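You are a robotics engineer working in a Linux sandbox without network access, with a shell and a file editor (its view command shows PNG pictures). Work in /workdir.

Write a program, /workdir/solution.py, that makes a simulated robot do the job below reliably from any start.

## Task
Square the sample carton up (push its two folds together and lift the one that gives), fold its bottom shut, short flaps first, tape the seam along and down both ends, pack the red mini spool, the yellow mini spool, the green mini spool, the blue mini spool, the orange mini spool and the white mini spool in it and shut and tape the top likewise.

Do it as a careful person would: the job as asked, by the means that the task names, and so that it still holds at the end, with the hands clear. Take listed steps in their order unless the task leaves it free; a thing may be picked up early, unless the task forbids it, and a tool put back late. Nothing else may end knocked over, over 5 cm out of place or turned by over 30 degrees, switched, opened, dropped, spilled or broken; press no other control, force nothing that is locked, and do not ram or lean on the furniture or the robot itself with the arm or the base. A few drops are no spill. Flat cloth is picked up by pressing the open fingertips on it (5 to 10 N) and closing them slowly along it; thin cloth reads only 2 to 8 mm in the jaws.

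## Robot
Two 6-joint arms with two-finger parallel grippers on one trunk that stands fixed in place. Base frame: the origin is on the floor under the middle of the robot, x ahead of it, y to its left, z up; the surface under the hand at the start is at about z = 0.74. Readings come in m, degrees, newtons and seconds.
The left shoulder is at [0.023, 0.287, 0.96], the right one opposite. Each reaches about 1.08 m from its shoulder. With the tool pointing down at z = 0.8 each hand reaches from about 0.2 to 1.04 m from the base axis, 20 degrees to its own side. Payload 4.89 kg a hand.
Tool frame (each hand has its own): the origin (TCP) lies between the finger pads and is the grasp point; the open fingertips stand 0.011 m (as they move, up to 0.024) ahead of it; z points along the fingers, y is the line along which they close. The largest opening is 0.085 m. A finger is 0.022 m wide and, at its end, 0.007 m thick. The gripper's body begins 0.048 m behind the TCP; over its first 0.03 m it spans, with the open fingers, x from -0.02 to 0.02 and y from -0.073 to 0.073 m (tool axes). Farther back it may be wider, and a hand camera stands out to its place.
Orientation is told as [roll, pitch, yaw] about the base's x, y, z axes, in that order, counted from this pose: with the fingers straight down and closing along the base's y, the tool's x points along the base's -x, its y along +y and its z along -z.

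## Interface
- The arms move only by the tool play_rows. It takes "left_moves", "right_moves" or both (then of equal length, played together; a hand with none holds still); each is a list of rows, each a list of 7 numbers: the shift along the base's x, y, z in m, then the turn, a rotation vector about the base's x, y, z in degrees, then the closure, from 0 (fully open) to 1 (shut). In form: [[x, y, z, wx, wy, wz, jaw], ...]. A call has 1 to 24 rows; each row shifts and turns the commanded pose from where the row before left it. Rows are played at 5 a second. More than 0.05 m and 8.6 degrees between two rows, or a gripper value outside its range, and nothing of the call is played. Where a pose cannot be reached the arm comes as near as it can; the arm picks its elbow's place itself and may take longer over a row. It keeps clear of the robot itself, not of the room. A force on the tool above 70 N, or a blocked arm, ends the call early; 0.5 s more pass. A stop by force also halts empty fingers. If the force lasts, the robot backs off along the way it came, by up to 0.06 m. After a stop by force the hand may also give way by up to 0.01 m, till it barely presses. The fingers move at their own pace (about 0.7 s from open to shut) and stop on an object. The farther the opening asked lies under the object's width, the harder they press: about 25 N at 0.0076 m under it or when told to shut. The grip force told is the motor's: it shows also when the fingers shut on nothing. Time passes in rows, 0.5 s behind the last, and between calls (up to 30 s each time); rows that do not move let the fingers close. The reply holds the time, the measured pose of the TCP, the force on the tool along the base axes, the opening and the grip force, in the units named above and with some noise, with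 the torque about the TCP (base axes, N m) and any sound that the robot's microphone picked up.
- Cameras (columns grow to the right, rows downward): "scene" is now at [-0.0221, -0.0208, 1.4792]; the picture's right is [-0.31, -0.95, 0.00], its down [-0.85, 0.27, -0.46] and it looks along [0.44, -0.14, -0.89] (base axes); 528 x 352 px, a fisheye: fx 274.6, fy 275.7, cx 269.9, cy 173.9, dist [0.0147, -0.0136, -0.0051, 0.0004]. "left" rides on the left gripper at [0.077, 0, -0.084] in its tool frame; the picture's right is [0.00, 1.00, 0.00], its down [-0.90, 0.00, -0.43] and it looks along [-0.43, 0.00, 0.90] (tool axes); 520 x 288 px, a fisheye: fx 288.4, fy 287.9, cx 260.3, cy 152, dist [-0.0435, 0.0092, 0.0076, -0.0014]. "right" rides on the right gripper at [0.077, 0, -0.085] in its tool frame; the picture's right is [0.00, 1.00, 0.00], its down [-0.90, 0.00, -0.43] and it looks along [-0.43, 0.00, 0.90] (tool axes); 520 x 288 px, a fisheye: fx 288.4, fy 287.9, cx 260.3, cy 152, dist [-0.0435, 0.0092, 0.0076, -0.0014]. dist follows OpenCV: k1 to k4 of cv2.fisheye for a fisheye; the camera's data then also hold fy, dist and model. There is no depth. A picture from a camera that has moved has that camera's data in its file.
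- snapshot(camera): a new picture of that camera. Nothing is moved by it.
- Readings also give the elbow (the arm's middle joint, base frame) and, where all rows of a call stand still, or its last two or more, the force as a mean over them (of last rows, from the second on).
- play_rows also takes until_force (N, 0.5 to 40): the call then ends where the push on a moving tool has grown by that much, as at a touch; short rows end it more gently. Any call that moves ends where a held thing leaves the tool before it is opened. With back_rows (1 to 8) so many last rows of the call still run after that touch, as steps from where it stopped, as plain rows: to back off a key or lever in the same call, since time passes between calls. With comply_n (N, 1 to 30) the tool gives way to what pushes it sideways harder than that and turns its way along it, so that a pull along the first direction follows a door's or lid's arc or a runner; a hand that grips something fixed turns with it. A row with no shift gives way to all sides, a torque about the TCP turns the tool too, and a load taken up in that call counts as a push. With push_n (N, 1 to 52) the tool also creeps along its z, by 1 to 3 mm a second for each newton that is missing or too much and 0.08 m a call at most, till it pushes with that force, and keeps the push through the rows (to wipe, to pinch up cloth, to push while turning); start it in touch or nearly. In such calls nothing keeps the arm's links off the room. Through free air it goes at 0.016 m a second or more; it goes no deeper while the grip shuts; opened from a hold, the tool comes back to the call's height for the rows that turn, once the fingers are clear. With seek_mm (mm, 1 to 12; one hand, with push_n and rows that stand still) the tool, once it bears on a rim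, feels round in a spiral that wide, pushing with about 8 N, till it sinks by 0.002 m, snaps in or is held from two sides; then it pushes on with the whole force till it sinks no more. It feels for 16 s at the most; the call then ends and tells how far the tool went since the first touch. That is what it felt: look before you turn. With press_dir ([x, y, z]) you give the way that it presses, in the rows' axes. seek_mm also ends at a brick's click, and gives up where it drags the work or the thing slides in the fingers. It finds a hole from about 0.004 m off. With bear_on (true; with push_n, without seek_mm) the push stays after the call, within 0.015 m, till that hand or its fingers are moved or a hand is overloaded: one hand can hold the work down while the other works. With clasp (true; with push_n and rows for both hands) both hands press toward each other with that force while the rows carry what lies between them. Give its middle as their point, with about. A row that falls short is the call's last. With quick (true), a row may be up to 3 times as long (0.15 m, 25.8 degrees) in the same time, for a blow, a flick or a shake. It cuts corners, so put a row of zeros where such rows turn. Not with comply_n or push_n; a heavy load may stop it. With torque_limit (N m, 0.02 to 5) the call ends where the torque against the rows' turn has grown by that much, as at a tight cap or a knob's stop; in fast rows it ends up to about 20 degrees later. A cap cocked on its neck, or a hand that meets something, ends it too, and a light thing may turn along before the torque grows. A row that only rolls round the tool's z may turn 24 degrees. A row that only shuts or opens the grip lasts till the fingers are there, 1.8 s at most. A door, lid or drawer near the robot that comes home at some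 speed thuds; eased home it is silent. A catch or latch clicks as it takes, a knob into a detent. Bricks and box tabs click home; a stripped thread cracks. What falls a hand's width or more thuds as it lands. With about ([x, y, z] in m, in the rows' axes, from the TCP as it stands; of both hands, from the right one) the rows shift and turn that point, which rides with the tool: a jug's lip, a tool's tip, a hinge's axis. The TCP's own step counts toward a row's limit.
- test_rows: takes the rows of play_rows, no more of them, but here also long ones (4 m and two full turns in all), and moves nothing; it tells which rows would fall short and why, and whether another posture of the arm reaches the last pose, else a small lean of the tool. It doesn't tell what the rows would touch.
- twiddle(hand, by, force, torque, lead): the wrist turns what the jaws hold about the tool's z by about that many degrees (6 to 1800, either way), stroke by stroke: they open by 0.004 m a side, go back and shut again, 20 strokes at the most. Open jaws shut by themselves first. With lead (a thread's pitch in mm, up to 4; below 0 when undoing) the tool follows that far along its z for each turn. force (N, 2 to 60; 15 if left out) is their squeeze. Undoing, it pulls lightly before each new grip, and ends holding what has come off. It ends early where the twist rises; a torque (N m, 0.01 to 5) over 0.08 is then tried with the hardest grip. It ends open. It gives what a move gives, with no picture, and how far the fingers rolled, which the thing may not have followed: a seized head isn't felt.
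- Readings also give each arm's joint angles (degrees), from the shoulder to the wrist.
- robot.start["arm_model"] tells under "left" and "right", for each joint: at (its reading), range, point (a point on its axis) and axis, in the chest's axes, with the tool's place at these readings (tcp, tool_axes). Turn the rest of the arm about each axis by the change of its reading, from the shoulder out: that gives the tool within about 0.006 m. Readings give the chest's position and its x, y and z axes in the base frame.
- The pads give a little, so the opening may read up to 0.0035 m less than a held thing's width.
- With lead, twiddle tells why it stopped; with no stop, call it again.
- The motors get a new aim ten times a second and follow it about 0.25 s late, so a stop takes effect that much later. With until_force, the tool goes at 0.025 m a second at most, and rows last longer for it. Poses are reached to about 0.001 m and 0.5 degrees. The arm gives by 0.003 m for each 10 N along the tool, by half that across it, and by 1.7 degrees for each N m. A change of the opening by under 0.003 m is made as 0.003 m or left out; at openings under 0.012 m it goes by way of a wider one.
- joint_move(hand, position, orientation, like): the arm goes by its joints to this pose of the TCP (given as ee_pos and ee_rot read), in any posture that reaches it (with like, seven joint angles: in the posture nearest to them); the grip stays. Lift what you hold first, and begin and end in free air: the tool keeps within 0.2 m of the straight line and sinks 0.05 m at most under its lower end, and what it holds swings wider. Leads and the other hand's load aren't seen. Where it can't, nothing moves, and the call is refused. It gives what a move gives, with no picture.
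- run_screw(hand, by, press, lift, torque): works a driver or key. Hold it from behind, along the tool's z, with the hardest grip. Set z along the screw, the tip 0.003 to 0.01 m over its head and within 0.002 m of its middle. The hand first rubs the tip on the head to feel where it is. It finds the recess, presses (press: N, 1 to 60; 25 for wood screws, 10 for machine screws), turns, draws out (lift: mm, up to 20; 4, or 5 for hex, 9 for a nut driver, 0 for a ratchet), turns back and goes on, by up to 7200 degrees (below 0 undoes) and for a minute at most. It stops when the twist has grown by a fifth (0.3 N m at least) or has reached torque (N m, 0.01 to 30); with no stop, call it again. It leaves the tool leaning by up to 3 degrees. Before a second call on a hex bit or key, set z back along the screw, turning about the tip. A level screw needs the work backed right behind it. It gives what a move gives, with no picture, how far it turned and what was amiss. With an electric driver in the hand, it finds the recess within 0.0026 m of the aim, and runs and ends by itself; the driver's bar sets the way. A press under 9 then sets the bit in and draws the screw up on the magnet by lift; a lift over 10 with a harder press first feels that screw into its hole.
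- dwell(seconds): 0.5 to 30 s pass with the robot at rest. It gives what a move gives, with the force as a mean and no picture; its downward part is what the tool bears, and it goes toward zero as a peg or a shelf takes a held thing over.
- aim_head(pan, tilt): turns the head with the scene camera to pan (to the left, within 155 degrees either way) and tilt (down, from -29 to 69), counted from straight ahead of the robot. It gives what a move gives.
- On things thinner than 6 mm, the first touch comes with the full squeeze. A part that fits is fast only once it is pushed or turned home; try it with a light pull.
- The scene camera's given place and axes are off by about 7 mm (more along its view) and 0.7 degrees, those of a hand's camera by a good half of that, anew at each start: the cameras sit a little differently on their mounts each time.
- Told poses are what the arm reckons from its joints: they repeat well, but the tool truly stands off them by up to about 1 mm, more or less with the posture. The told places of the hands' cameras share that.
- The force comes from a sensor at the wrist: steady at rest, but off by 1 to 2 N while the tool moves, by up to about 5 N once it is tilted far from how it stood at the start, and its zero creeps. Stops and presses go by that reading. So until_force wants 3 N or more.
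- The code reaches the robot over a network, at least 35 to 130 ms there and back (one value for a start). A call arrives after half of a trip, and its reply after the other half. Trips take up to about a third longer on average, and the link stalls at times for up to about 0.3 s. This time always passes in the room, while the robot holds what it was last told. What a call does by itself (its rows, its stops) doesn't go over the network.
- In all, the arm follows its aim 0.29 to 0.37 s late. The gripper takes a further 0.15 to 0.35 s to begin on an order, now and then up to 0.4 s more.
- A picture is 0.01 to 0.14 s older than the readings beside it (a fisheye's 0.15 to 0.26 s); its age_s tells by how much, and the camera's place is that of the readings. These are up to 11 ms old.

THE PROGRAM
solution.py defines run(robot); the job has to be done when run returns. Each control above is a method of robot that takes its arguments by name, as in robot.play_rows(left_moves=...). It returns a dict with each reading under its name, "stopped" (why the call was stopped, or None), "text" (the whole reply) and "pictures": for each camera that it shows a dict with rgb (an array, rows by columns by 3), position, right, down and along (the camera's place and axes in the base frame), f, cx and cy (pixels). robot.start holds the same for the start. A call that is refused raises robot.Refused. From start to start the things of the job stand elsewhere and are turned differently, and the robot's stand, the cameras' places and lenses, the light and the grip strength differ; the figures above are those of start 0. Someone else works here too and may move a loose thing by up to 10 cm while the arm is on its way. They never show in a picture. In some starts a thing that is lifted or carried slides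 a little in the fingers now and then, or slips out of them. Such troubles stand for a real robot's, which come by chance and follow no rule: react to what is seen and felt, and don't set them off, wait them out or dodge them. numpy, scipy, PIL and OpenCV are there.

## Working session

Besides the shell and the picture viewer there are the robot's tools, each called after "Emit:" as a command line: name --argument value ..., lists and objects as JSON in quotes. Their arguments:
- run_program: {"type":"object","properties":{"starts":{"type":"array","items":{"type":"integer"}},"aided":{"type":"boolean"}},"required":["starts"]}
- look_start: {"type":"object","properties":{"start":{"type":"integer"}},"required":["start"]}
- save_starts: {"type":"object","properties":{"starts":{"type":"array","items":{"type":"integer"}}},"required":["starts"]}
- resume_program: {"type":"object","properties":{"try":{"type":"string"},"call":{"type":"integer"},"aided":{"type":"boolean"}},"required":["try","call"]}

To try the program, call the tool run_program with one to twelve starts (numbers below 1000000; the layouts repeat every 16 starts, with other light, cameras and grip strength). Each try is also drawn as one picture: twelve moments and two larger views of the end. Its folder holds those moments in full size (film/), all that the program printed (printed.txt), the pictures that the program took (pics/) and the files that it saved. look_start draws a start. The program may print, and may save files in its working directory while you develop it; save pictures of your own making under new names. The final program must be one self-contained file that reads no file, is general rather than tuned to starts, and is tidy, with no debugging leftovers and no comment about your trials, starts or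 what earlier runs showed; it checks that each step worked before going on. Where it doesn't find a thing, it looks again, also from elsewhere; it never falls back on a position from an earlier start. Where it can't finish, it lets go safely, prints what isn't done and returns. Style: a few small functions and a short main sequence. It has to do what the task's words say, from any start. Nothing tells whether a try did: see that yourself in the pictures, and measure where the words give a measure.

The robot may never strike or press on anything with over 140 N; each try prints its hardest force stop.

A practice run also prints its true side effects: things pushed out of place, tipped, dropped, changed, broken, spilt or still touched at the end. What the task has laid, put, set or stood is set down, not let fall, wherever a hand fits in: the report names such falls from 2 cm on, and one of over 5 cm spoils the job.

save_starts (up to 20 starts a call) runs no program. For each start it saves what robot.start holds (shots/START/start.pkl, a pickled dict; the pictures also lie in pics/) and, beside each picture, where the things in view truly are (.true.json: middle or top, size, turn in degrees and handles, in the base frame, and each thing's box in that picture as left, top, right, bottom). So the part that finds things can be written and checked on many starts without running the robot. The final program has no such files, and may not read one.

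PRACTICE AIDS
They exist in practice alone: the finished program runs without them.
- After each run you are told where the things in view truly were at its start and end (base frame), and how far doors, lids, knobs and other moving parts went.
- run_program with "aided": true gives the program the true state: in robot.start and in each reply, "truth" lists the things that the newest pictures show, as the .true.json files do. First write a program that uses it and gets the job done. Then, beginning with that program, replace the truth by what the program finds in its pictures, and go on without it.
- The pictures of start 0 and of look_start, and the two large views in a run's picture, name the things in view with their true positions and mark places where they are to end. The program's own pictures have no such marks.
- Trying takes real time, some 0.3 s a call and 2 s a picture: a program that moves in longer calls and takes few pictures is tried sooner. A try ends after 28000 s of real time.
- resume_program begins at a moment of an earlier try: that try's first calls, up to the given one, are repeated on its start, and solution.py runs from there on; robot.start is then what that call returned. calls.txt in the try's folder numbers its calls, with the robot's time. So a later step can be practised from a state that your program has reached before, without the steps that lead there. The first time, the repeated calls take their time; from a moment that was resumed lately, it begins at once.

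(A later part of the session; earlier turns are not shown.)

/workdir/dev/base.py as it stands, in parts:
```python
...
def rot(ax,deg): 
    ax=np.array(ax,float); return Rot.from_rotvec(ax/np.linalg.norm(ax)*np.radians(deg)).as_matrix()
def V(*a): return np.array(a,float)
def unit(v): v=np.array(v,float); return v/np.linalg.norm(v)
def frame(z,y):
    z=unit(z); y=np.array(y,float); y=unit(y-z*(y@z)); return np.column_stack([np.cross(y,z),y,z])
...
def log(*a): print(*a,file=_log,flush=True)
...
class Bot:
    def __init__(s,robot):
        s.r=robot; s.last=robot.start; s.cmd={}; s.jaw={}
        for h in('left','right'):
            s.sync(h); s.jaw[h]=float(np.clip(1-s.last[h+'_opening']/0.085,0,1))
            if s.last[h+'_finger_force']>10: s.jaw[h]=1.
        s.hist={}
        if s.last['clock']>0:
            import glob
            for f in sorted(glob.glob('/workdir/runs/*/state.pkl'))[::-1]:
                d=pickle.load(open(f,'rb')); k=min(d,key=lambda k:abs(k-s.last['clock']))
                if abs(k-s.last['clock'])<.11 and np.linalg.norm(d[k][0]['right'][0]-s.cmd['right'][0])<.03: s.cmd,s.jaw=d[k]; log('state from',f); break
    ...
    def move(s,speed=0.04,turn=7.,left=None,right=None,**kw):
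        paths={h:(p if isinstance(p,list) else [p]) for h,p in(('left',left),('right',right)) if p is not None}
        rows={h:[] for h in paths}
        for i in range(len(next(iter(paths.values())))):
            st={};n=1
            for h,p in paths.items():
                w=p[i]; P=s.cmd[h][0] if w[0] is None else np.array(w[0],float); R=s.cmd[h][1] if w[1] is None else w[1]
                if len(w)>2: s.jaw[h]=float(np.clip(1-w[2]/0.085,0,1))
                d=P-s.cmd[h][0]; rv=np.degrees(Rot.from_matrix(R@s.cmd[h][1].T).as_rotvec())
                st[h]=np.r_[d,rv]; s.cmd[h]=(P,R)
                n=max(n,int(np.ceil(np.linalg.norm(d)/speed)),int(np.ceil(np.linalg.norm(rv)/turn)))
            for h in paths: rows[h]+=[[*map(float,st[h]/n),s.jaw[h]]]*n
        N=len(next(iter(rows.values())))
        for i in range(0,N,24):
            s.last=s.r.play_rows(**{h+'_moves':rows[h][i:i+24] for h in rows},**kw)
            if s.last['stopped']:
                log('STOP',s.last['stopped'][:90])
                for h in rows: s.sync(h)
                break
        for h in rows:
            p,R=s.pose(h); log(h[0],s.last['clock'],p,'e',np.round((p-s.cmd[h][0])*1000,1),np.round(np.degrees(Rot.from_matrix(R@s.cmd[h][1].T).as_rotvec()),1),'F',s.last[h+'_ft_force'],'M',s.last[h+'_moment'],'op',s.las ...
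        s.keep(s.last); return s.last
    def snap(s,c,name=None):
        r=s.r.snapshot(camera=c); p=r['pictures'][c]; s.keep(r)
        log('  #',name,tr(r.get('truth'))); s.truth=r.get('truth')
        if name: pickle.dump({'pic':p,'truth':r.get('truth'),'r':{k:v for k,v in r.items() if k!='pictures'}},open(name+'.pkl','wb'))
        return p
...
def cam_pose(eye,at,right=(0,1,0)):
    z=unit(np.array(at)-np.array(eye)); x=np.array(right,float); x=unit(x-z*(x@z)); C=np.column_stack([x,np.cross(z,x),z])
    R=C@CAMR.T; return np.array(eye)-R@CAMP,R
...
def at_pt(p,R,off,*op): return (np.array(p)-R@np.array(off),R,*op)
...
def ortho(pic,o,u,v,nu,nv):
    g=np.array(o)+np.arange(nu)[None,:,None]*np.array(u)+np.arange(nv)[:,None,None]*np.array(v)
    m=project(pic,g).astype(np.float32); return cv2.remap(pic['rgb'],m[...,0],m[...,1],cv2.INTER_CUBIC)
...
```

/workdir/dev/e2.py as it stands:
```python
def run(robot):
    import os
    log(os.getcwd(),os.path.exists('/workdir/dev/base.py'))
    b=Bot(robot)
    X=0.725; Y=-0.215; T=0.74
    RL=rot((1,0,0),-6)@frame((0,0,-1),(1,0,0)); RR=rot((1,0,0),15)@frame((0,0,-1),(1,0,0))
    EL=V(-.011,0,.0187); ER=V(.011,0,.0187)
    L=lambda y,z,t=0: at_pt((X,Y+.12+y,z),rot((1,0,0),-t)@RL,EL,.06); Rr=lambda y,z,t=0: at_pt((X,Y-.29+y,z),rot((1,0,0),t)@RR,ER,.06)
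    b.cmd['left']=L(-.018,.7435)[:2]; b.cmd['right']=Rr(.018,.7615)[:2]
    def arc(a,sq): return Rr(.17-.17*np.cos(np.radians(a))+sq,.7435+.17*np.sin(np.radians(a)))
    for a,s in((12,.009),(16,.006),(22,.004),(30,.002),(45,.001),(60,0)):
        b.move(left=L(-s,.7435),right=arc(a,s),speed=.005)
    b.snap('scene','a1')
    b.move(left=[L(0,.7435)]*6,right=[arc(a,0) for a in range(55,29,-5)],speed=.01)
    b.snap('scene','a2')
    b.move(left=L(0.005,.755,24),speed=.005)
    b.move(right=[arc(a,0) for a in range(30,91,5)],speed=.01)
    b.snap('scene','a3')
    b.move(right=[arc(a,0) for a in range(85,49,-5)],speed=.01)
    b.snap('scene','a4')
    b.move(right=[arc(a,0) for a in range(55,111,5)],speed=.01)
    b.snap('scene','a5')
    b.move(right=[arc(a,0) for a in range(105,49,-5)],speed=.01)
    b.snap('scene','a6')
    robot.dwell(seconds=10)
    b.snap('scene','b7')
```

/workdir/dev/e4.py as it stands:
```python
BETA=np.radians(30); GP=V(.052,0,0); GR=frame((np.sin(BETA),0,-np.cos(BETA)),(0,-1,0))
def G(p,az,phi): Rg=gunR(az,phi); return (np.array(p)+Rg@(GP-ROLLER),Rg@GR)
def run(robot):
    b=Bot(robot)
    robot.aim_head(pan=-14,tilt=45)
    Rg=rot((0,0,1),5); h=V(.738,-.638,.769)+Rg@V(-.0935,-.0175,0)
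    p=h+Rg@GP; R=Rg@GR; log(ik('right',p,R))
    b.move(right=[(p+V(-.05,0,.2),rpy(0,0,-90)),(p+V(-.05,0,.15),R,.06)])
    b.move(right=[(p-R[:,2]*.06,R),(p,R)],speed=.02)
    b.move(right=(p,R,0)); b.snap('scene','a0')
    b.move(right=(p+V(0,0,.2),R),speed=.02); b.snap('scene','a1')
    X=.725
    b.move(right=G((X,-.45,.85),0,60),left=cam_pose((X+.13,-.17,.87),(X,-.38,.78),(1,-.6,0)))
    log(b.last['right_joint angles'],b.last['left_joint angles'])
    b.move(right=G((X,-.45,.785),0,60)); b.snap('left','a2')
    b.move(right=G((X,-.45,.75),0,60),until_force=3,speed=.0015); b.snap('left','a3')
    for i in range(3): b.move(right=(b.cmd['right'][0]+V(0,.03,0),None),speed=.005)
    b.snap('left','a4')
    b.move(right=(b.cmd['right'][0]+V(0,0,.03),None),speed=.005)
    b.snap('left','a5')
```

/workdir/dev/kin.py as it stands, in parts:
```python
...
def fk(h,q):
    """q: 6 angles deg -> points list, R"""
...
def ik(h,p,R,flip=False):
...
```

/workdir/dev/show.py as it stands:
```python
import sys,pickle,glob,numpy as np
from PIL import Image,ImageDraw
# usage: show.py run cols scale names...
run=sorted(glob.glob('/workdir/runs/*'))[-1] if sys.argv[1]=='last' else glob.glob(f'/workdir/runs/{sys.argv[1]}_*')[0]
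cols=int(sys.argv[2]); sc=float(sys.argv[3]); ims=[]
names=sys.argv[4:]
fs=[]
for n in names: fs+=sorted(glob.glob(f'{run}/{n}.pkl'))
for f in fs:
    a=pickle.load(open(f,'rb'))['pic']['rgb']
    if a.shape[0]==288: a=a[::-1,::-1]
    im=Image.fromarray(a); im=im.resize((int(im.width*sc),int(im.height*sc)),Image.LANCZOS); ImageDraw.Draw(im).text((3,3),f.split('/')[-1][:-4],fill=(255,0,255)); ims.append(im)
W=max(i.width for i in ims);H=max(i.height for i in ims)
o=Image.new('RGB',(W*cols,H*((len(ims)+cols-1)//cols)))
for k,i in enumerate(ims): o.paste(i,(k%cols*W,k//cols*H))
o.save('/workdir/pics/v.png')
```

Emit:
run_program --starts '[8]' --aided true

```text
start 8: the program crashed; ended at 13 s after 6 calls; force stops 0; side effects: carton gun is still touched; picture: runs/011_start8/film.png
truly, at the start (base frame, m): sample carton middle [0.725, -0.215, 0.742], turned -90.0 degrees; mini spool middle [0.602, 0.102, 0.759], turned 5.0 degrees; sample carton inside top [0.68, -0.215, 0.828], turned -90.0 degrees; mini spool middle [0.677, 0.169, 0.759], turned 82.0 degrees; mini spool middle [0.834, 0.042, 0.759], turned -109.0 degrees; mini spool middle [0.819, 0.137, 0.759], turned 52.0 degrees; mini spool middle [0.919, -0.021, 0.759], turned -143.0 degrees; mini spool middle [0.903, 0.124, 0.759], turned -7.0 degrees; sample carton left bottom flap middle [0.635, -0.18, 0.749], turned to 0.0 degrees (shut 90.0, open 0.0); sample carton front bottom flap middle [0.631, -0.215, 0.742], turned to 0.0 degrees (shut 90.0, open 0.0); sample carton left wall middle [0.725, -0.18, 0.749], turned to 2.0 degrees (shut 90.0, open 0.0); sample carton back bottom flap middle [0.631, -0.385, 0.752], turned to 0.0 degrees (shut 90.0, open 0.0); sample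 carton back wall middle [0.725, -0.385, 0.752], turned to 178.0 degrees (shut 90.0, open 0.0); sample carton left top flap middle [0.815, -0.18, 0.749], turned to 0.0 degrees (shut 90.0, open 0.0); sample carton front top flap middle [0.819, -0.215, 0.742], turned to 0.0 degrees (shut 90.0, open 0.0); sample carton back top flap middle [0.819, -0.385, 0.752], turned to 0.0 degrees (shut 90.0, open 0.0)
truly, at the end (base frame, m): sample carton middle [0.725, -0.215, 0.742], turned -90.0 degrees; mini spool middle [0.602, 0.102, 0.759], turned 5.0 degrees; sample carton inside top [0.68, -0.215, 0.828], turned -90.0 degrees; mini spool middle [0.677, 0.169, 0.759], turned 82.0 degrees; mini spool middle [0.834, 0.042, 0.759], turned -109.0 degrees; mini spool middle [0.819, 0.137, 0.759], turned 52.0 degrees; mini spool middle [0.919, -0.021, 0.759], turned -143.0 degrees; mini spool middle [0.903, 0.124, 0.759], turned -7.0 degrees; red tape gun middle [0.739, -0.637, 0.769], turned 5.0 degrees; sample carton right wall middle [0.725, -0.42, 0.745], turned to 2.0 degrees (shut 90.0, open 0.0); sample carton right bottom flap middle [0.635, -0.42, 0.745], turned to -0.0 degrees (shut 90.0, open 0.0); sample carton right top flap middle [0.815, -0.42, 0.745], turned to -0.0 degrees (shut 90.0, open 0.0); sample carton back wall middle [0.725, -0.385, 0.752], turned to 178.0 degrees (shut 90.0, open 0.0); sample carton back bottom flap middle [0.631, -0.385, 0.752], turned to 0.0 degrees (shut 90.0, open 0.0); sample carton back top flap middle [0.819, -0.385, 0.752], turned to 0.0 degrees (shut 90.0, open 0.0); sample carton front bottom flap middle [0.631, -0.215, 0.742], turned to 0.0 degrees (shut 90.0, open 0.0)
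truly, parts that move: sample carton left bottom flap turns from 90 (shut) to 0 (open) degrees: 0 at the start, 0 to 0 on the way, 0 at the end; sample carton front bottom flap turns from 90 (shut) to 0 (open) degrees: 0 at the start, 0 to 0 on the way, 0 at the end; sample carton left wall turns from 90 (shut) to 0 (open) degrees: 2 at the start, 2 to 2 on the way, 2 at the end; sample carton back bottom flap turns from 90 (shut) to 0 (open) degrees: 0 at the start, 0 to 0 on the way, 0 at the end; sample carton back wall turns from 90 (shut) to 0 (open) degrees: 178 at the start, 178 to 178 on the way, 178 at the end; sample carton left top flap turns from 90 (shut) to 0 (open) degrees: 0 at the start, 0 to 0 on the way, 0 at the end; sample carton front top flap turns from 90 (shut) to 0 (open) degrees: 0 at the start, 0 to 0 on the way, 0 at the end; sample carton back top flap turns from 90 (shut) to 0 (open) degrees: 0 at the start, 0 to 0 on the way, 0 at the end
Traceback (most recent call last):
  File "solution.py", line 117, in run
    b.move(right=(p,R,0)); b.snap('scene','a0')
                           ~~~~~~^^^^^^^^^^^^^^
  File "solution.py", line 60, in snap
    r=s.r.snapshot(camera=c); p=r['pictures'][c]; s.keep(r)
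                                                  ~~~~~~^^^
  File "solution.py", line 34, in keep
    def keep(s,r): s.hist[r['clock']]=(dict(s.cmd),dict(s.jaw)); pickle.dump(s.hist,open('state.pkl','wb'))
                          ~^^^^^^^^^
KeyError: 'clock'
```

```bash
cd /workdir; cat $(ls -d runs/* | tail -1)/log.txt | cut -c1-155; python3 dev/show.py last 3 1 'a*'
```

```text
[-39.2264  40.5225 110.4367 173.4352  69.5893 139.8708]
r 8.0 [ 0.6477 -0.658   0.9201] e [-0.5  1.1  1.1] [ 0.1  0.2 -0.2] F [0.0, -0.7, -0.5] M [0.06, -0.03, 0.1] op 0.0599 
r 10.8 [ 0.6983 -0.6579  0.7699] e [0.1 1.2 0.9] [ 0.1  0.2 -0.2] F [-0.2, -0.9, -0.5] M [0.09, -0.06, 0.12] op 0.0599 
r 12.6 [ 0.6981 -0.6579  0.7703] e [-0.1  1.2  1.3] [ 0.1  0.1 -0.2] F [0.1, -1.5, 1.5] M [0.22, 0.05, 0.19] op 0.0221 Traceback (most recent call last):
  File "/workdir/dev/show.py", line 13, in <module>
    W=max(i.width for i in ims);H=max(i.height for i in ims)
ValueError: max() iterable argument is empty
```

View /workdir/pics/v.png

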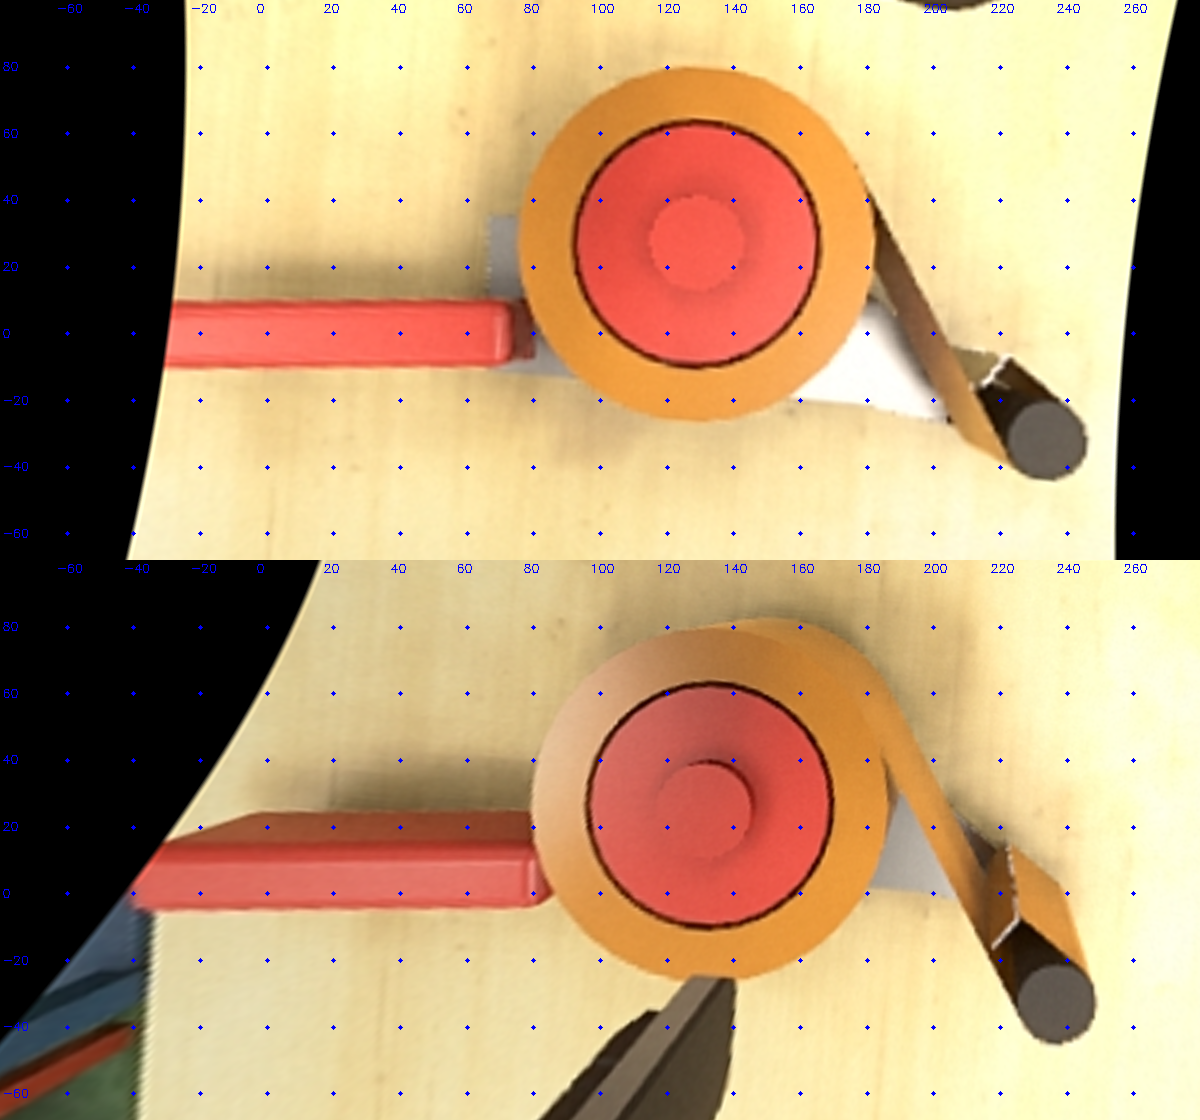

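```bash
cd /workdir; sed -i "s/; s.keep(r)$//; s/k=min(d,key=lambda k:abs(k-s.last\['clock'\]))/k=min(d,key=lambda k:abs(k-s.last['clock']))/" dev/base.py; sed -i "2i import os\nif os.path.exists('/workdir/pics/v.png'): os.remove('/workdir/pics/v.png')" dev/show.py
python3 - <<'E'
s=open('/workdir/dev/e4.py').read()
s=s.replace("    robot.aim_head(pan=-14,tilt=45)\n","")
a=s.index("    b.move(right=[(p+V(-.05"); e=s.index("    b.move(right=(p+V(0,0,.2)")
s=s[:a]+s[e:]
open('/workdir/dev/e4.py','w').write(s)
E
cat dev/base.py dev/kin.py dev/e4.py > solution.py
```

```text
(no output)
```

Emit:
resume_program --try "runs/011_start8" --call 5 --aided true

```text
start 8: the program ran to its end; ended at 32 s after 13 calls; force stops 0; side effects: carton gun is still touched; picture: runs/012_start8/film.png
truly, at the start (base frame, m): sample carton middle [0.725, -0.215, 0.742], turned -90.0 degrees; mini spool middle [0.602, 0.102, 0.759], turned 5.0 degrees; sample carton inside top [0.68, -0.215, 0.828], turned -90.0 degrees; mini spool middle [0.677, 0.169, 0.759], turned 82.0 degrees; mini spool middle [0.834, 0.042, 0.759], turned -109.0 degrees; mini spool middle [0.819, 0.137, 0.759], turned 52.0 degrees; mini spool middle [0.919, -0.021, 0.759], turned -143.0 degrees; mini spool middle [0.903, 0.124, 0.759], turned -7.0 degrees; sample carton left bottom flap middle [0.635, -0.18, 0.749], turned to 0.0 degrees (shut 90.0, open 0.0); sample carton front bottom flap middle [0.631, -0.215, 0.742], turned to 0.0 degrees (shut 90.0, open 0.0); sample carton left wall middle [0.725, -0.18, 0.749], turned to 2.0 degrees (shut 90.0, open 0.0); sample carton back bottom flap middle [0.631, -0.385, 0.752], turned to 0.0 degrees (shut 90.0, open 0.0);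 sample carton back wall middle [0.725, -0.385, 0.752], turned to 178.0 degrees (shut 90.0, open 0.0); sample carton left top flap middle [0.815, -0.18, 0.749], turned to 0.0 degrees (shut 90.0, open 0.0); sample carton front top flap middle [0.819, -0.215, 0.742], turned to 0.0 degrees (shut 90.0, open 0.0); sample carton back top flap middle [0.819, -0.385, 0.752], turned to 0.0 degrees (shut 90.0, open 0.0)
truly, at the end (base frame, m): sample carton middle [0.725, -0.215, 0.742], turned -90.0 degrees; mini spool middle [0.602, 0.102, 0.759], turned 5.0 degrees; sample carton inside top [0.68, -0.215, 0.828], turned -90.0 degrees; mini spool middle [0.677, 0.169, 0.759], turned 82.0 degrees; mini spool middle [0.834, 0.042, 0.759], turned -109.0 degrees; mini spool middle [0.819, 0.137, 0.759], turned 52.0 degrees; mini spool middle [0.919, -0.021, 0.759], turned -143.0 degrees; mini spool middle [0.903, 0.124, 0.759], turned -7.0 degrees; red tape gun middle [0.745, -0.561, 0.917], turned -17.0 degrees; sample carton back wall middle [0.725, -0.385, 0.752], turned to 178.0 degrees (shut 90.0, open 0.0); sample carton back bottom flap middle [0.631, -0.385, 0.752], turned to 0.0 degrees (shut 90.0, open 0.0); sample carton back top flap middle [0.819, -0.385, 0.752], turned to 0.0 degrees (shut 90.0, open 0.0); sample carton left bottom flap middle [0.635, -0.18, 0.749], turned to 0.0 degrees (shut 90.0, open 0.0); sample carton front bottom flap middle [0.631, -0.215, 0.742], turned to 0.0 degrees (shut 90.0, open 0.0); sample carton left wall middle [0.725, -0.18, 0.749], turned to 2.0 degrees (shut 90.0, open 0.0); sample carton front top flap middle [0.819, -0.215, 0.742], turned to 0.0 degrees (shut 90.0, open 0.0)
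truly, parts that move: sample carton left bottom flap turns from 90 (shut) to 0 (open) degrees: 0 at the start, 0 to 0 on the way, 0 at the end; sample carton front bottom flap turns from 90 (shut) to 0 (open) degrees: 0 at the start, 0 to 0 on the way, 0 at the end; sample carton left wall turns from 90 (shut) to 0 (open) degrees: 2 at the start, 2 to 2 on the way, 2 at the end; sample carton back bottom flap turns from 90 (shut) to 0 (open) degrees: 0 at the start, 0 to 0 on the way, 0 at the end; sample carton back wall turns from 90 (shut) to 0 (open) degrees: 178 at the start, 178 to 178 on the way, 178 at the end; sample carton left top flap turns from 90 (shut) to 0 (open) degrees: 0 at the start, 0 to 0 on the way, 0 at the end; sample carton front top flap turns from 90 (shut) to 0 (open) degrees: 0 at the start, 0 to 0 on the way, 0 at the end; sample carton back top flap turns from 90 (shut) to 0 (open) degrees: 0 at the start, 0 to 0 on the way, 0 at the end
```

```bash
cd /workdir; cat $(ls -d runs/* | tail -1)/log.txt | cut -c1-155; python3 dev/show.py last 3 1 'a*'
```

```text
state from /workdir/runs/011_start8/state.pkl
[-39.2264  40.5225 110.4367 173.4352  69.5893 139.8708]
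r 15.6 [ 0.6983 -0.6579  0.9697] e [0.1 1.2 0.7] [-0.1 -0.  -0.1] F [0.2, -0.9, -5.3] M [0.0, 0.21, 0.12] op 0.0221 
  # a1 Kw=178 carton[0.725, -0.215, 0.742] y-90.0 t0 pe gun[0.739, -0.637, 0.968] y5.0 t1 Kbf=0 Ktf=0
l 17.8 [0.584  0.1008 0.9975] e [-211.1  367.9  133.9] [35.2 19.3 85.9] F [-0.2, -0.4, -0.7] M [0.04, -0.03, -0.01] op 0.0851 
r 17.8 [ 0.7034 -0.6003  0.9819] e [ -21.6 -214.1  -42.6] [-88.9  19.   89.5] F [0.3, -1.5, -5.3] M [0.18, 0.2, 0.21] op 0.0221 
[-38.4, 17.3, 0.0, 110.9, 154.6, 58.9, 175.2] [14.1, 13.3, 0.0, 99.4, 119.2, 78.5, -14.0]
r 19.0 [ 0.7028 -0.6001  0.9167] e [ -22.2 -213.9  -42.8] [-88.9  19.2  89.5] F [0.4, -1.5, -5.3] M [0.17, 0.24, 0.22] op 0.0221 
  # a2 Kw=178 lw=2 carton[0.725, -0.215, 0.742] y-90.0 t0 pe gun[0.749, -0.599, 0.923] y-19.0 t25 Kbf=0 lbf=0 fbf=0 Ktf=0 ftf=0
r 24.7 [ 0.7035 -0.6001  0.8807] e [ -21.5 -213.9  -43.8] [-88.9  19.1  89.6] F [0.2, -1.3, -5.2] M [0.16, 0.21, 0.21] op 0.0221 
  # a3 Kw=178 lw=2 carton[0.725, -0.215, 0.742] y-90.0 t0 pe gun[0.749, -0.599, 0.887] y-19.0 t25 Kbf=0 lbf=0 fbf=0 Ktf=0 ftf=0
r 26.4 [ 0.7015 -0.5866  0.881 ] e [ -23.5 -230.4  -43.5] [-89.1  18.8  90. ] F [0.2, -1.7, -5.5] M [0.2, 0.18, 0.23] op 0.0221 
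r 28.1 [ 0.7008 -0.5758  0.8805] e [ -24.2 -249.6  -44. ] [-89.5  18.2  90.8] F [0.2, -1.8, -5.3] M [0.22, 0.22, 0.23] op 0.0221 
r 29.7 [ 0.6995 -0.5642  0.8806] e [ -25.5 -268.   -43.9] [-90.   17.7  91.5] F [0.0, -2.1, -5.7] M [0.25, 0.15, 0.24] op 0.0221 
  # a4 Kw=178 lw=2 carton[0.725, -0.215, 0.742] y-90.0 t0 pe gun[0.745, -0.561, 0.887] y-17.0 t24 Kbf=0 lbf=0 fbf=0 Ktf=0 ftf=0
r 32.0 [ 0.6995 -0.5641  0.9107] e [ -25.5 -267.9  -43.8] [-90.   17.7  91.5] F [0.2, -1.3, -5.7] M [0.18, 0.17, 0.19] op 0.0221 
  # a5 Kw=178 lw=2 carton[0.725, -0.215, 0.742] y-90.0 t0 pe gun[0.745, -0.561, 0.917] y-17.0 t24 Kbf=0 lbf=0 fbf=0 Ktf=0 ftf=0
```

View /workdir/pics/v.png

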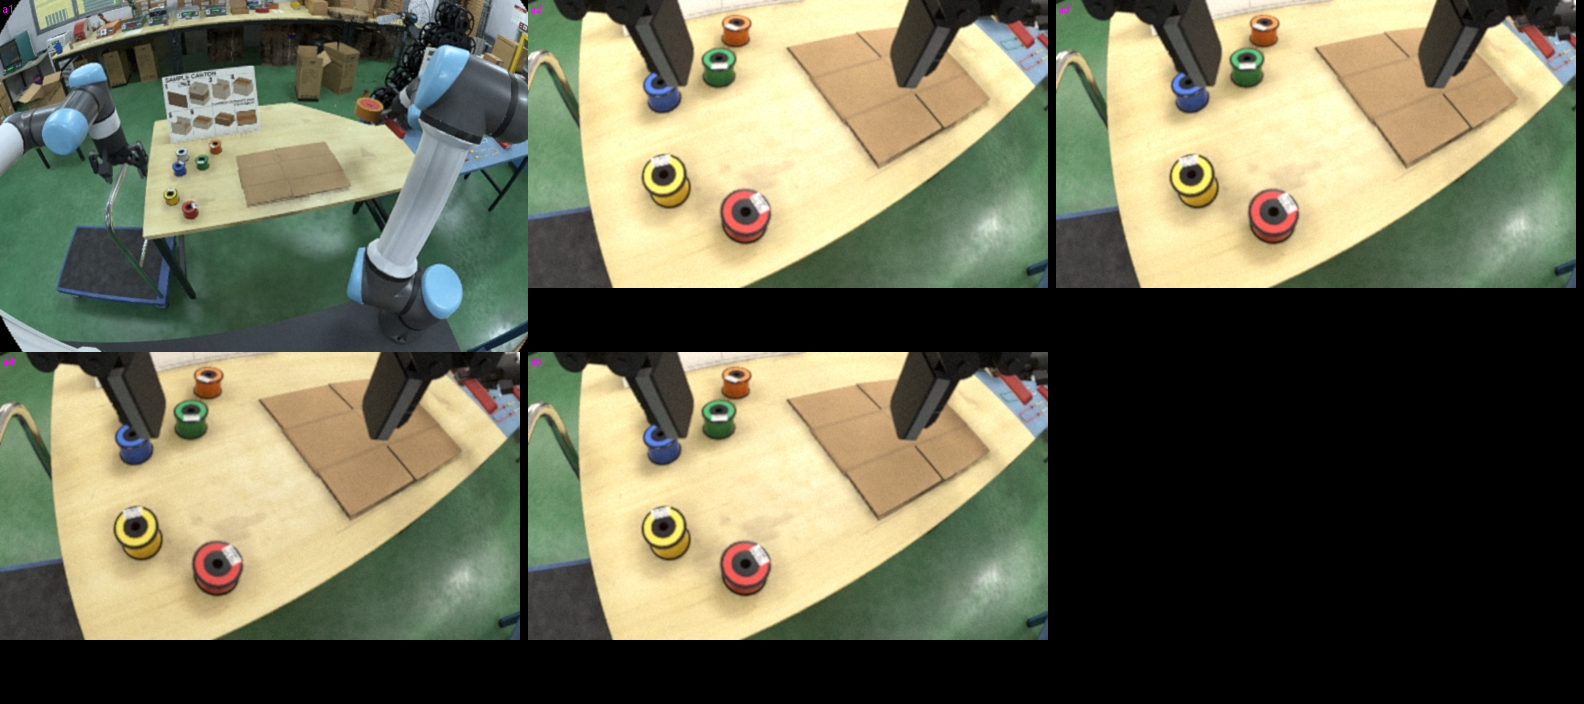

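```bash
cd /workdir; python3 - <<'E'
s=open('/workdir/dev/base.py').read()
s=s.replace("('left','right','chest','head','clock','stopped')","('left_','right_','left joints allow','right joints allow','chest','head','clock','stopped','stops so')")
open('/workdir/dev/base.py','w').write(s)
s=open('/workdir/dev/e4.py').read()
s=s.replace("b.move(right=G((X,-.45,.85),0,60),left=cam_pose((X+.13,-.17,.87),(X,-.38,.78),(1,-.6,0)))","jmove(b,right=G((X,-.45,.85),0,60),left=cam_pose((X+.02,-.14,.87),(X,-.38,.78),(1,0,0)))").replace("; b.snap('scene','a1')","")
s+="    b.snap('scene','a6')\n"
open('/workdir/dev/e4.py','w').write(s)
E
cat >> dev/kin.py <<'E'
def joints(b,h): return np.delete(np.array(b.last[h+'_joint angles']),2)
def jmove(b,n=None,**g):
    q={h:(joints(b,h),ik(h,w[0],w[1],joints(b,h)[4]<0)) for h,w in g.items()}
    log('jmove',{h:None if v[1] is None else np.round(v[1]) for h,v in q.items()})
    n=max(max(int(np.abs(v[1]-v[0]).max()/6)+1,int(np.linalg.norm(g[h][0]-b.cmd[h][0])/.035)+1) for h,v in q.items())
    P={}
    for h,w in g.items():
        P[h]=[(b.cmd[h][0]+(np.array(w[0])-b.cmd[h][0])*t,fk(h,q[h][0]+(q[h][1]-q[h][0])*t)[1],*w[2:]) for t in np.arange(1,n)/n]+[w]
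    return b.move(turn=8.5,**P)
E
cat dev/base.py dev/kin.py dev/e4.py > solution.py
```

```text
(no output)
```

Emit:
resume_program --try "runs/011_start8" --call 5 --aided true

```text
start 8: the program ran to its end; ended at 38 s after 14 calls; force stops 0; side effects: carton gun is still touched; picture: runs/013_start8/film.png
truly, at the start (base frame, m): sample carton middle [0.725, -0.215, 0.742], turned -90.0 degrees; mini spool middle [0.602, 0.102, 0.759], turned 5.0 degrees; sample carton inside top [0.68, -0.215, 0.828], turned -90.0 degrees; mini spool middle [0.677, 0.169, 0.759], turned 82.0 degrees; mini spool middle [0.834, 0.042, 0.759], turned -109.0 degrees; mini spool middle [0.819, 0.137, 0.759], turned 52.0 degrees; mini spool middle [0.919, -0.021, 0.759], turned -143.0 degrees; mini spool middle [0.903, 0.124, 0.759], turned -7.0 degrees; sample carton left bottom flap middle [0.635, -0.18, 0.749], turned to 0.0 degrees (shut 90.0, open 0.0); sample carton front bottom flap middle [0.631, -0.215, 0.742], turned to 0.0 degrees (shut 90.0, open 0.0); sample carton left wall middle [0.725, -0.18, 0.749], turned to 2.0 degrees (shut 90.0, open 0.0); sample carton back bottom flap middle [0.631, -0.385, 0.752], turned to 0.0 degrees (shut 90.0, open 0.0); sample carton back wall middle [0.725, -0.385, 0.752], turned to 178.0 degrees (shut 90.0, open 0.0); sample carton left top flap middle [0.815, -0.18, 0.749], turned to 0.0 degrees (shut 90.0, open 0.0); sample carton front top flap middle [0.819, -0.215, 0.742], turned to 0.0 degrees (shut 90.0, open 0.0); sample carton back top flap middle [0.819, -0.385, 0.752], turned to 0.0 degrees (shut 90.0, open 0.0)
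truly, at the end (base frame, m): sample carton middle [0.725, -0.215, 0.742], turned -90.0 degrees; mini spool middle [0.602, 0.102, 0.759], turned 5.0 degrees; sample carton inside top [0.68, -0.215, 0.828], turned -90.0 degrees; mini spool middle [0.834, 0.042, 0.759], turned -109.0 degrees; mini spool middle [0.819, 0.137, 0.759], turned 52.0 degrees; mini spool middle [0.919, -0.021, 0.759], turned -143.0 degrees; mini spool middle [0.903, 0.124, 0.759], turned -7.0 degrees; red tape gun middle [0.725, -0.332, 0.94], turned -89.0 degrees; sample carton left wall middle [0.725, -0.18, 0.749], turned to 2.0 degrees (shut 90.0, open 0.0); sample carton front top flap middle [0.819, -0.215, 0.742], turned to -0.0 degrees (shut 90.0, open 0.0); sample carton left top flap middle [0.815, -0.18, 0.749], turned to 0.0 degrees (shut 90.0, open 0.0); sample carton front bottom flap middle [0.631, -0.215, 0.742], turned to 0.0 degrees (shut 90.0, open 0.0); sample carton left bottom flap middle [0.635, -0.18, 0.749], turned to 0.0 degrees (shut 90.0, open 0.0); sample carton back wall middle [0.725, -0.385, 0.752], turned to 178.0 degrees (shut 90.0, open 0.0); sample carton back top flap middle [0.819, -0.385, 0.752], turned to 0.0 degrees (shut 90.0, open 0.0); sample carton back bottom flap middle [0.631, -0.385, 0.752], turned to 0.0 degrees (shut 90.0, open 0.0)
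truly, parts that move: sample carton left bottom flap turns from 90 (shut) to 0 (open) degrees: 0 at the start, 0 to 0 on the way, 0 at the end; sample carton front bottom flap turns from 90 (shut) to 0 (open) degrees: 0 at the start, 0 to 0 on the way, 0 at the end; sample carton left wall turns from 90 (shut) to 0 (open) degrees: 2 at the start, 2 to 2 on the way, 2 at the end; sample carton back bottom flap turns from 90 (shut) to 0 (open) degrees: 0 at the start, 0 to 0 on the way, 0 at the end; sample carton back wall turns from 90 (shut) to 0 (open) degrees: 178 at the start, 178 to 178 on the way, 178 at the end; sample carton left top flap turns from 90 (shut) to 0 (open) degrees: 0 at the start, 0 to 0 on the way, 0 at the end; sample carton front top flap turns from 90 (shut) to 0 (open) degrees: 0 at the start, 0 to 0 on the way, -0 at the end; sample carton back top flap turns from 90 (shut) to 0 (open) degrees: 0 at the start, 0 to 0 on the way, 0 at the end
```

```bash
cd /workdir; cat $(ls -d runs/* | tail -1)/log.txt | cut -c1-185; python3 dev/show.py last 3 1 'a*'
```

```text
state from /workdir/runs/011_start8/state.pkl
[-39.2264  40.5225 110.4367 173.4352  69.5893 139.8708]
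r 15.6 [ 0.6983 -0.6579  0.9697] e [0.1 1.2 0.7] [-0.1 -0.  -0.1] F [0.2, -0.9, -5.3] M [0.0, 0.21, 0.12] op 0.0221 
jmove {'right': array([ -5.,  23., 120., 207., 100., -29.]), 'left': array([ 27.,  65.,  45., 129.,  50., -59.])}
l 23.1 [ 0.7364 -0.2542  0.8623] e [-0.1 -0.4 -0.3] [ 0.1  0.1 -0.1] F [-0.8, -1.0, -1.7] M [-0.04, -0.03, 0.02] op 0.0851 
r 23.1 [ 0.7247 -0.3853  1.0249] e [-0.3  0.9  0.4] [ 0.2 -0.1 -0. ] F [-2.3, -0.4, -6.4] M [0.1, -0.42, 0.21] op 0.0221 
[-5.0, 22.7, 0.0, 120.1, 206.8, 99.9, -28.7] [27.2, 65.3, 0.0, 44.7, 129.1, 49.7, -59.3]
r 24.4 [ 0.7245 -0.385   0.9602] e [-0.5  1.2  0.7] [ 0.2 -0.1  0.1] F [-1.7, 0.3, -6.3] M [0.09, -0.35, 0.11] op 0.0221 
  # a2 Kw=178 lw=2 pe gun[0.726, -0.422, 0.93] y-88.0 t91 Kbf=0 lbf=0 fbf=0 Ktf=0 ltf=0 ftf=0
STOP stopped in row 17 (right hand): the force on the tool changed by as much as was asked; the
r 28.5 [ 0.7246 -0.385   0.9388] e [0. 0. 0.] [0. 0. 0.] F [-2.0, -0.3, -4.1] M [-0.06, -0.32, 0.15] op 0.0221 
  # a3 Kw=178 lw=2 pe gun[0.726, -0.422, 0.909] y-88.0 t91 Kbf=0 lbf=0 fbf=0 Ktf=0 ltf=0 ftf=0
r 30.9 [ 0.7248 -0.3558  0.9396] e [ 0.2 -0.8  0.8] [-0.1 -0.1 -0. ] F [-2.4, -0.9, -1.4] M [-0.35, -0.35, 0.19] op 0.0221 
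r 33.1 [ 0.7244 -0.3258  0.94  ] e [-0.2 -0.8  1.2] [-0.3 -0.1  0. ] F [-2.4, -1.1, -1.0] M [-0.43, -0.38, 0.2] op 0.0221 
r 35.3 [ 0.7243 -0.2952  0.9399] e [-0.3 -0.2  1.1] [-0.6 -0.2 -0.1] F [-1.9, -1.8, 1.4] M [-0.65, -0.34, 0.21] op 0.0221 
  # a4 Kw=178 lw=2 pe gun[0.725, -0.332, 0.911] y-89.0 t90 Kbf=0 lbf=0 fbf=-0 Ktf=0 ltf=0 ftf=-0
r 37.6 [ 0.7246 -0.2951  0.9692] e [ 0.  -0.1  0.4] [ 0.2  0.  -0.1] F [-2.1, 0.0, -6.6] M [0.07, -0.42, 0.13] op 0.0221 
  # a5 Kw=178 lw=2 pe gun[0.725, -0.332, 0.94] y-89.0 t90 Kbf=0 lbf=0 fbf=0 Ktf=0 ltf=0 ftf=-0
  # a6 Kw=178 lw=2 pe gun[0.725, -0.332, 0.94] y-89.0 t90 Kbf=0 lbf=0 fbf=0 Ktf=0 ltf=0 ftf=-0
```

View /workdir/pics/v.png

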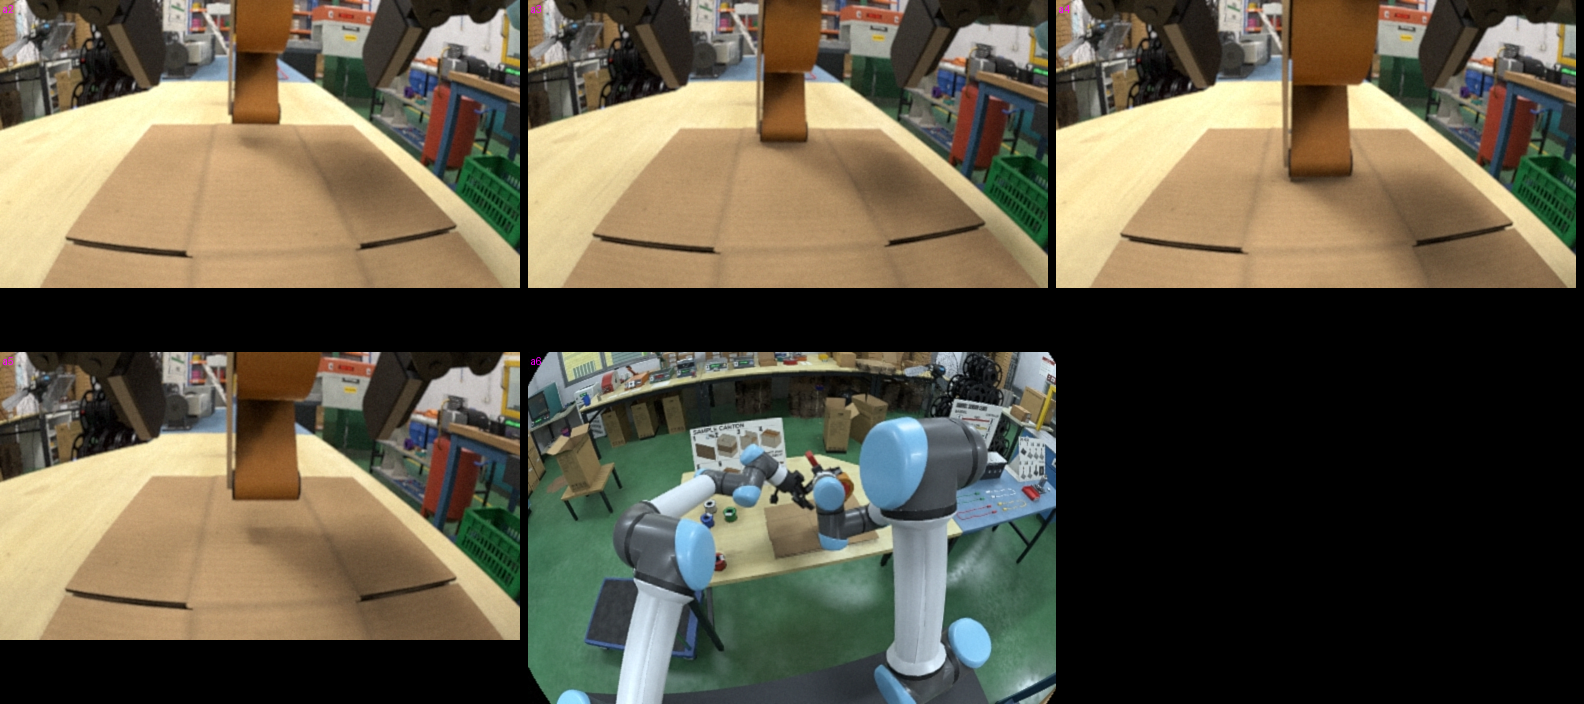

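```bash
cd /workdir; cd /tmp; python3 - <<'E'
exec(open('/workdir/dev/base.py').read())
from PIL import Image
out=[]
for k in range(16):
    d=pickle.load(open(f'/workdir/shots/{k}/start.pkl','rb'))
    s=.004
    im=ortho(d['pictures']['scene'],(1.35,.6,.74),(0,-s,0),(-s,0,0),410,250).copy()
    for x in np.arange(.4,1.35,.1):
        cv2.putText(im,f'{x:.1f}',(0,int((1.35-x)/s)+3),0,.3,(0,255,255))
        for y in np.arange(-1,.6,.1): cv2.circle(im,(round((.6-y)/s),round((1.35-x)/s)),1,(255,0,255) if abs(y)<.01 or abs(y+.5)<.01 else (0,0,255),-1)
    cv2.putText(im,str(k),(380,20),0,.6,(255,255,255),2)
    out.append(im)
Image.fromarray(np.vstack([np.hstack(out[i*4:i*4+4]) for i in range(4)])).save('/workdir/pics/v.png')
E
```

```text
(no output)
```

View /workdir/pics/v.png

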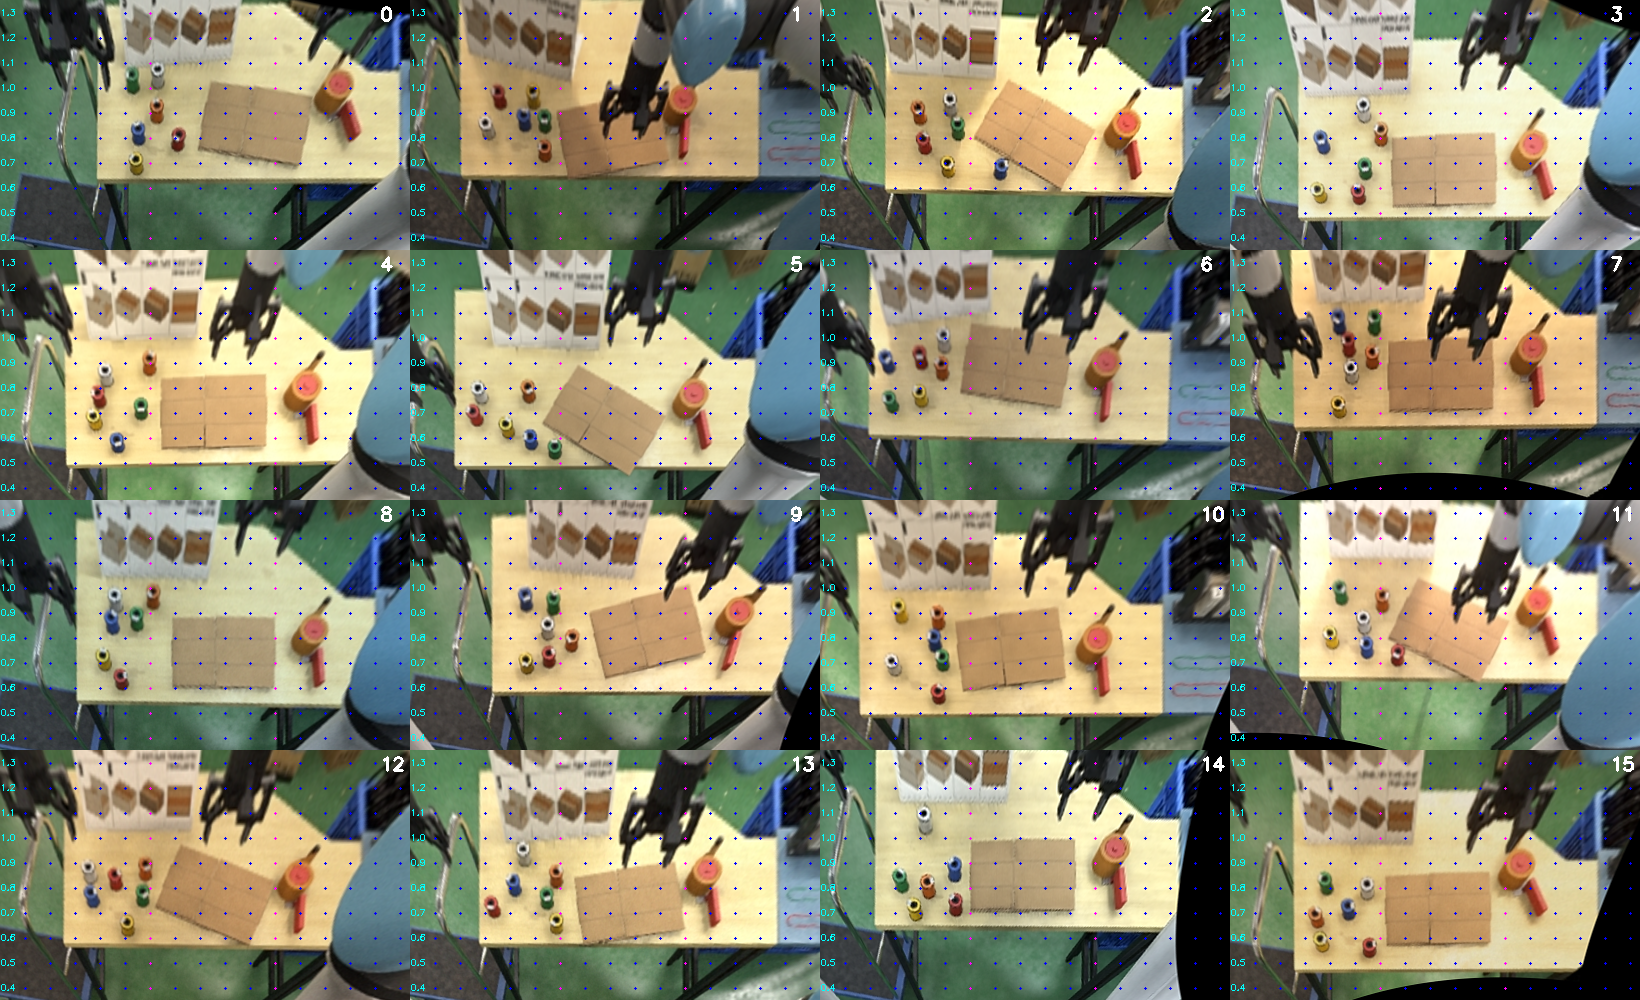

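```bash
cd /workdir
cat > dev/e5.py <<'E'
def run(robot):
    b=Bot(robot)
    robot.aim_head(pan=-14,tilt=45)
    X=0.725; Y=-0.215; T=0.74
    RL=frame((0,0,-1),(1,0,0)); RR=frame((0,0,-1),(-1,0,0))
    E=V(-.011,0,.0187)
    B=V(X,Y-.12,.7435)
    def P(a,c,sq,tl,tr_,dz=0):
        A=B+.24*V(0,np.cos(np.radians(a)),np.sin(np.radians(a))); C=B+.17*V(0,-np.cos(np.radians(c)),np.sin(np.radians(c))); d=unit(C-A)
        return at_pt(A+d*sq+V(0,0,dz),rot((1,0,0),-tl)@RL,E,.06),at_pt(C-d*sq+V(0,0,dz),rot((1,0,0),tr_)@RR,E,.06)
    def go(ws,**k): ps=[P(*w) for w in ws]; b.move(left=[p[0] for p in ps],right=[p[1] for p in ps],**k)
    go([(0,2,-.015,6,10,.15)]); go([(0,2,-.015,6,10,0)],speed=.02); go([(0,2,0,6,10)],speed=.005)
    go([(0,1.4,.018,6,10)],speed=.003)
    go([(0,6,.018,6,10)],speed=.002); b.snap('right','a0')
    go([(0,c,s,6,10) for c,s in((12,.009),(16,.006),(22,.004),(30,.002))],speed=.005)
    go([(0,c,.001,6+(c-30)*.6,10+(c-30)*.6) for c in range(35,66,5)],speed=.01)
    go([(a,65,.001,27+a*.2,31+a*.2) for a in range(4,65,4)],speed=.02); b.snap('scene','a1')
    go([(64*t,105-40*t,.001,30+10*t,44) for t in np.linspace(1,0,17)[1:]],speed=.02); b.snap('scene','a2')
    go([(0,c,0,30,44) for c in range(100,69,-5)],speed=.01)
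    go([(0,70,-.02,30,44,.01)],speed=.01); b.snap('scene','a3')
E
cat dev/base.py dev/kin.py dev/e5.py > solution.py
```

```text
(no output)
```

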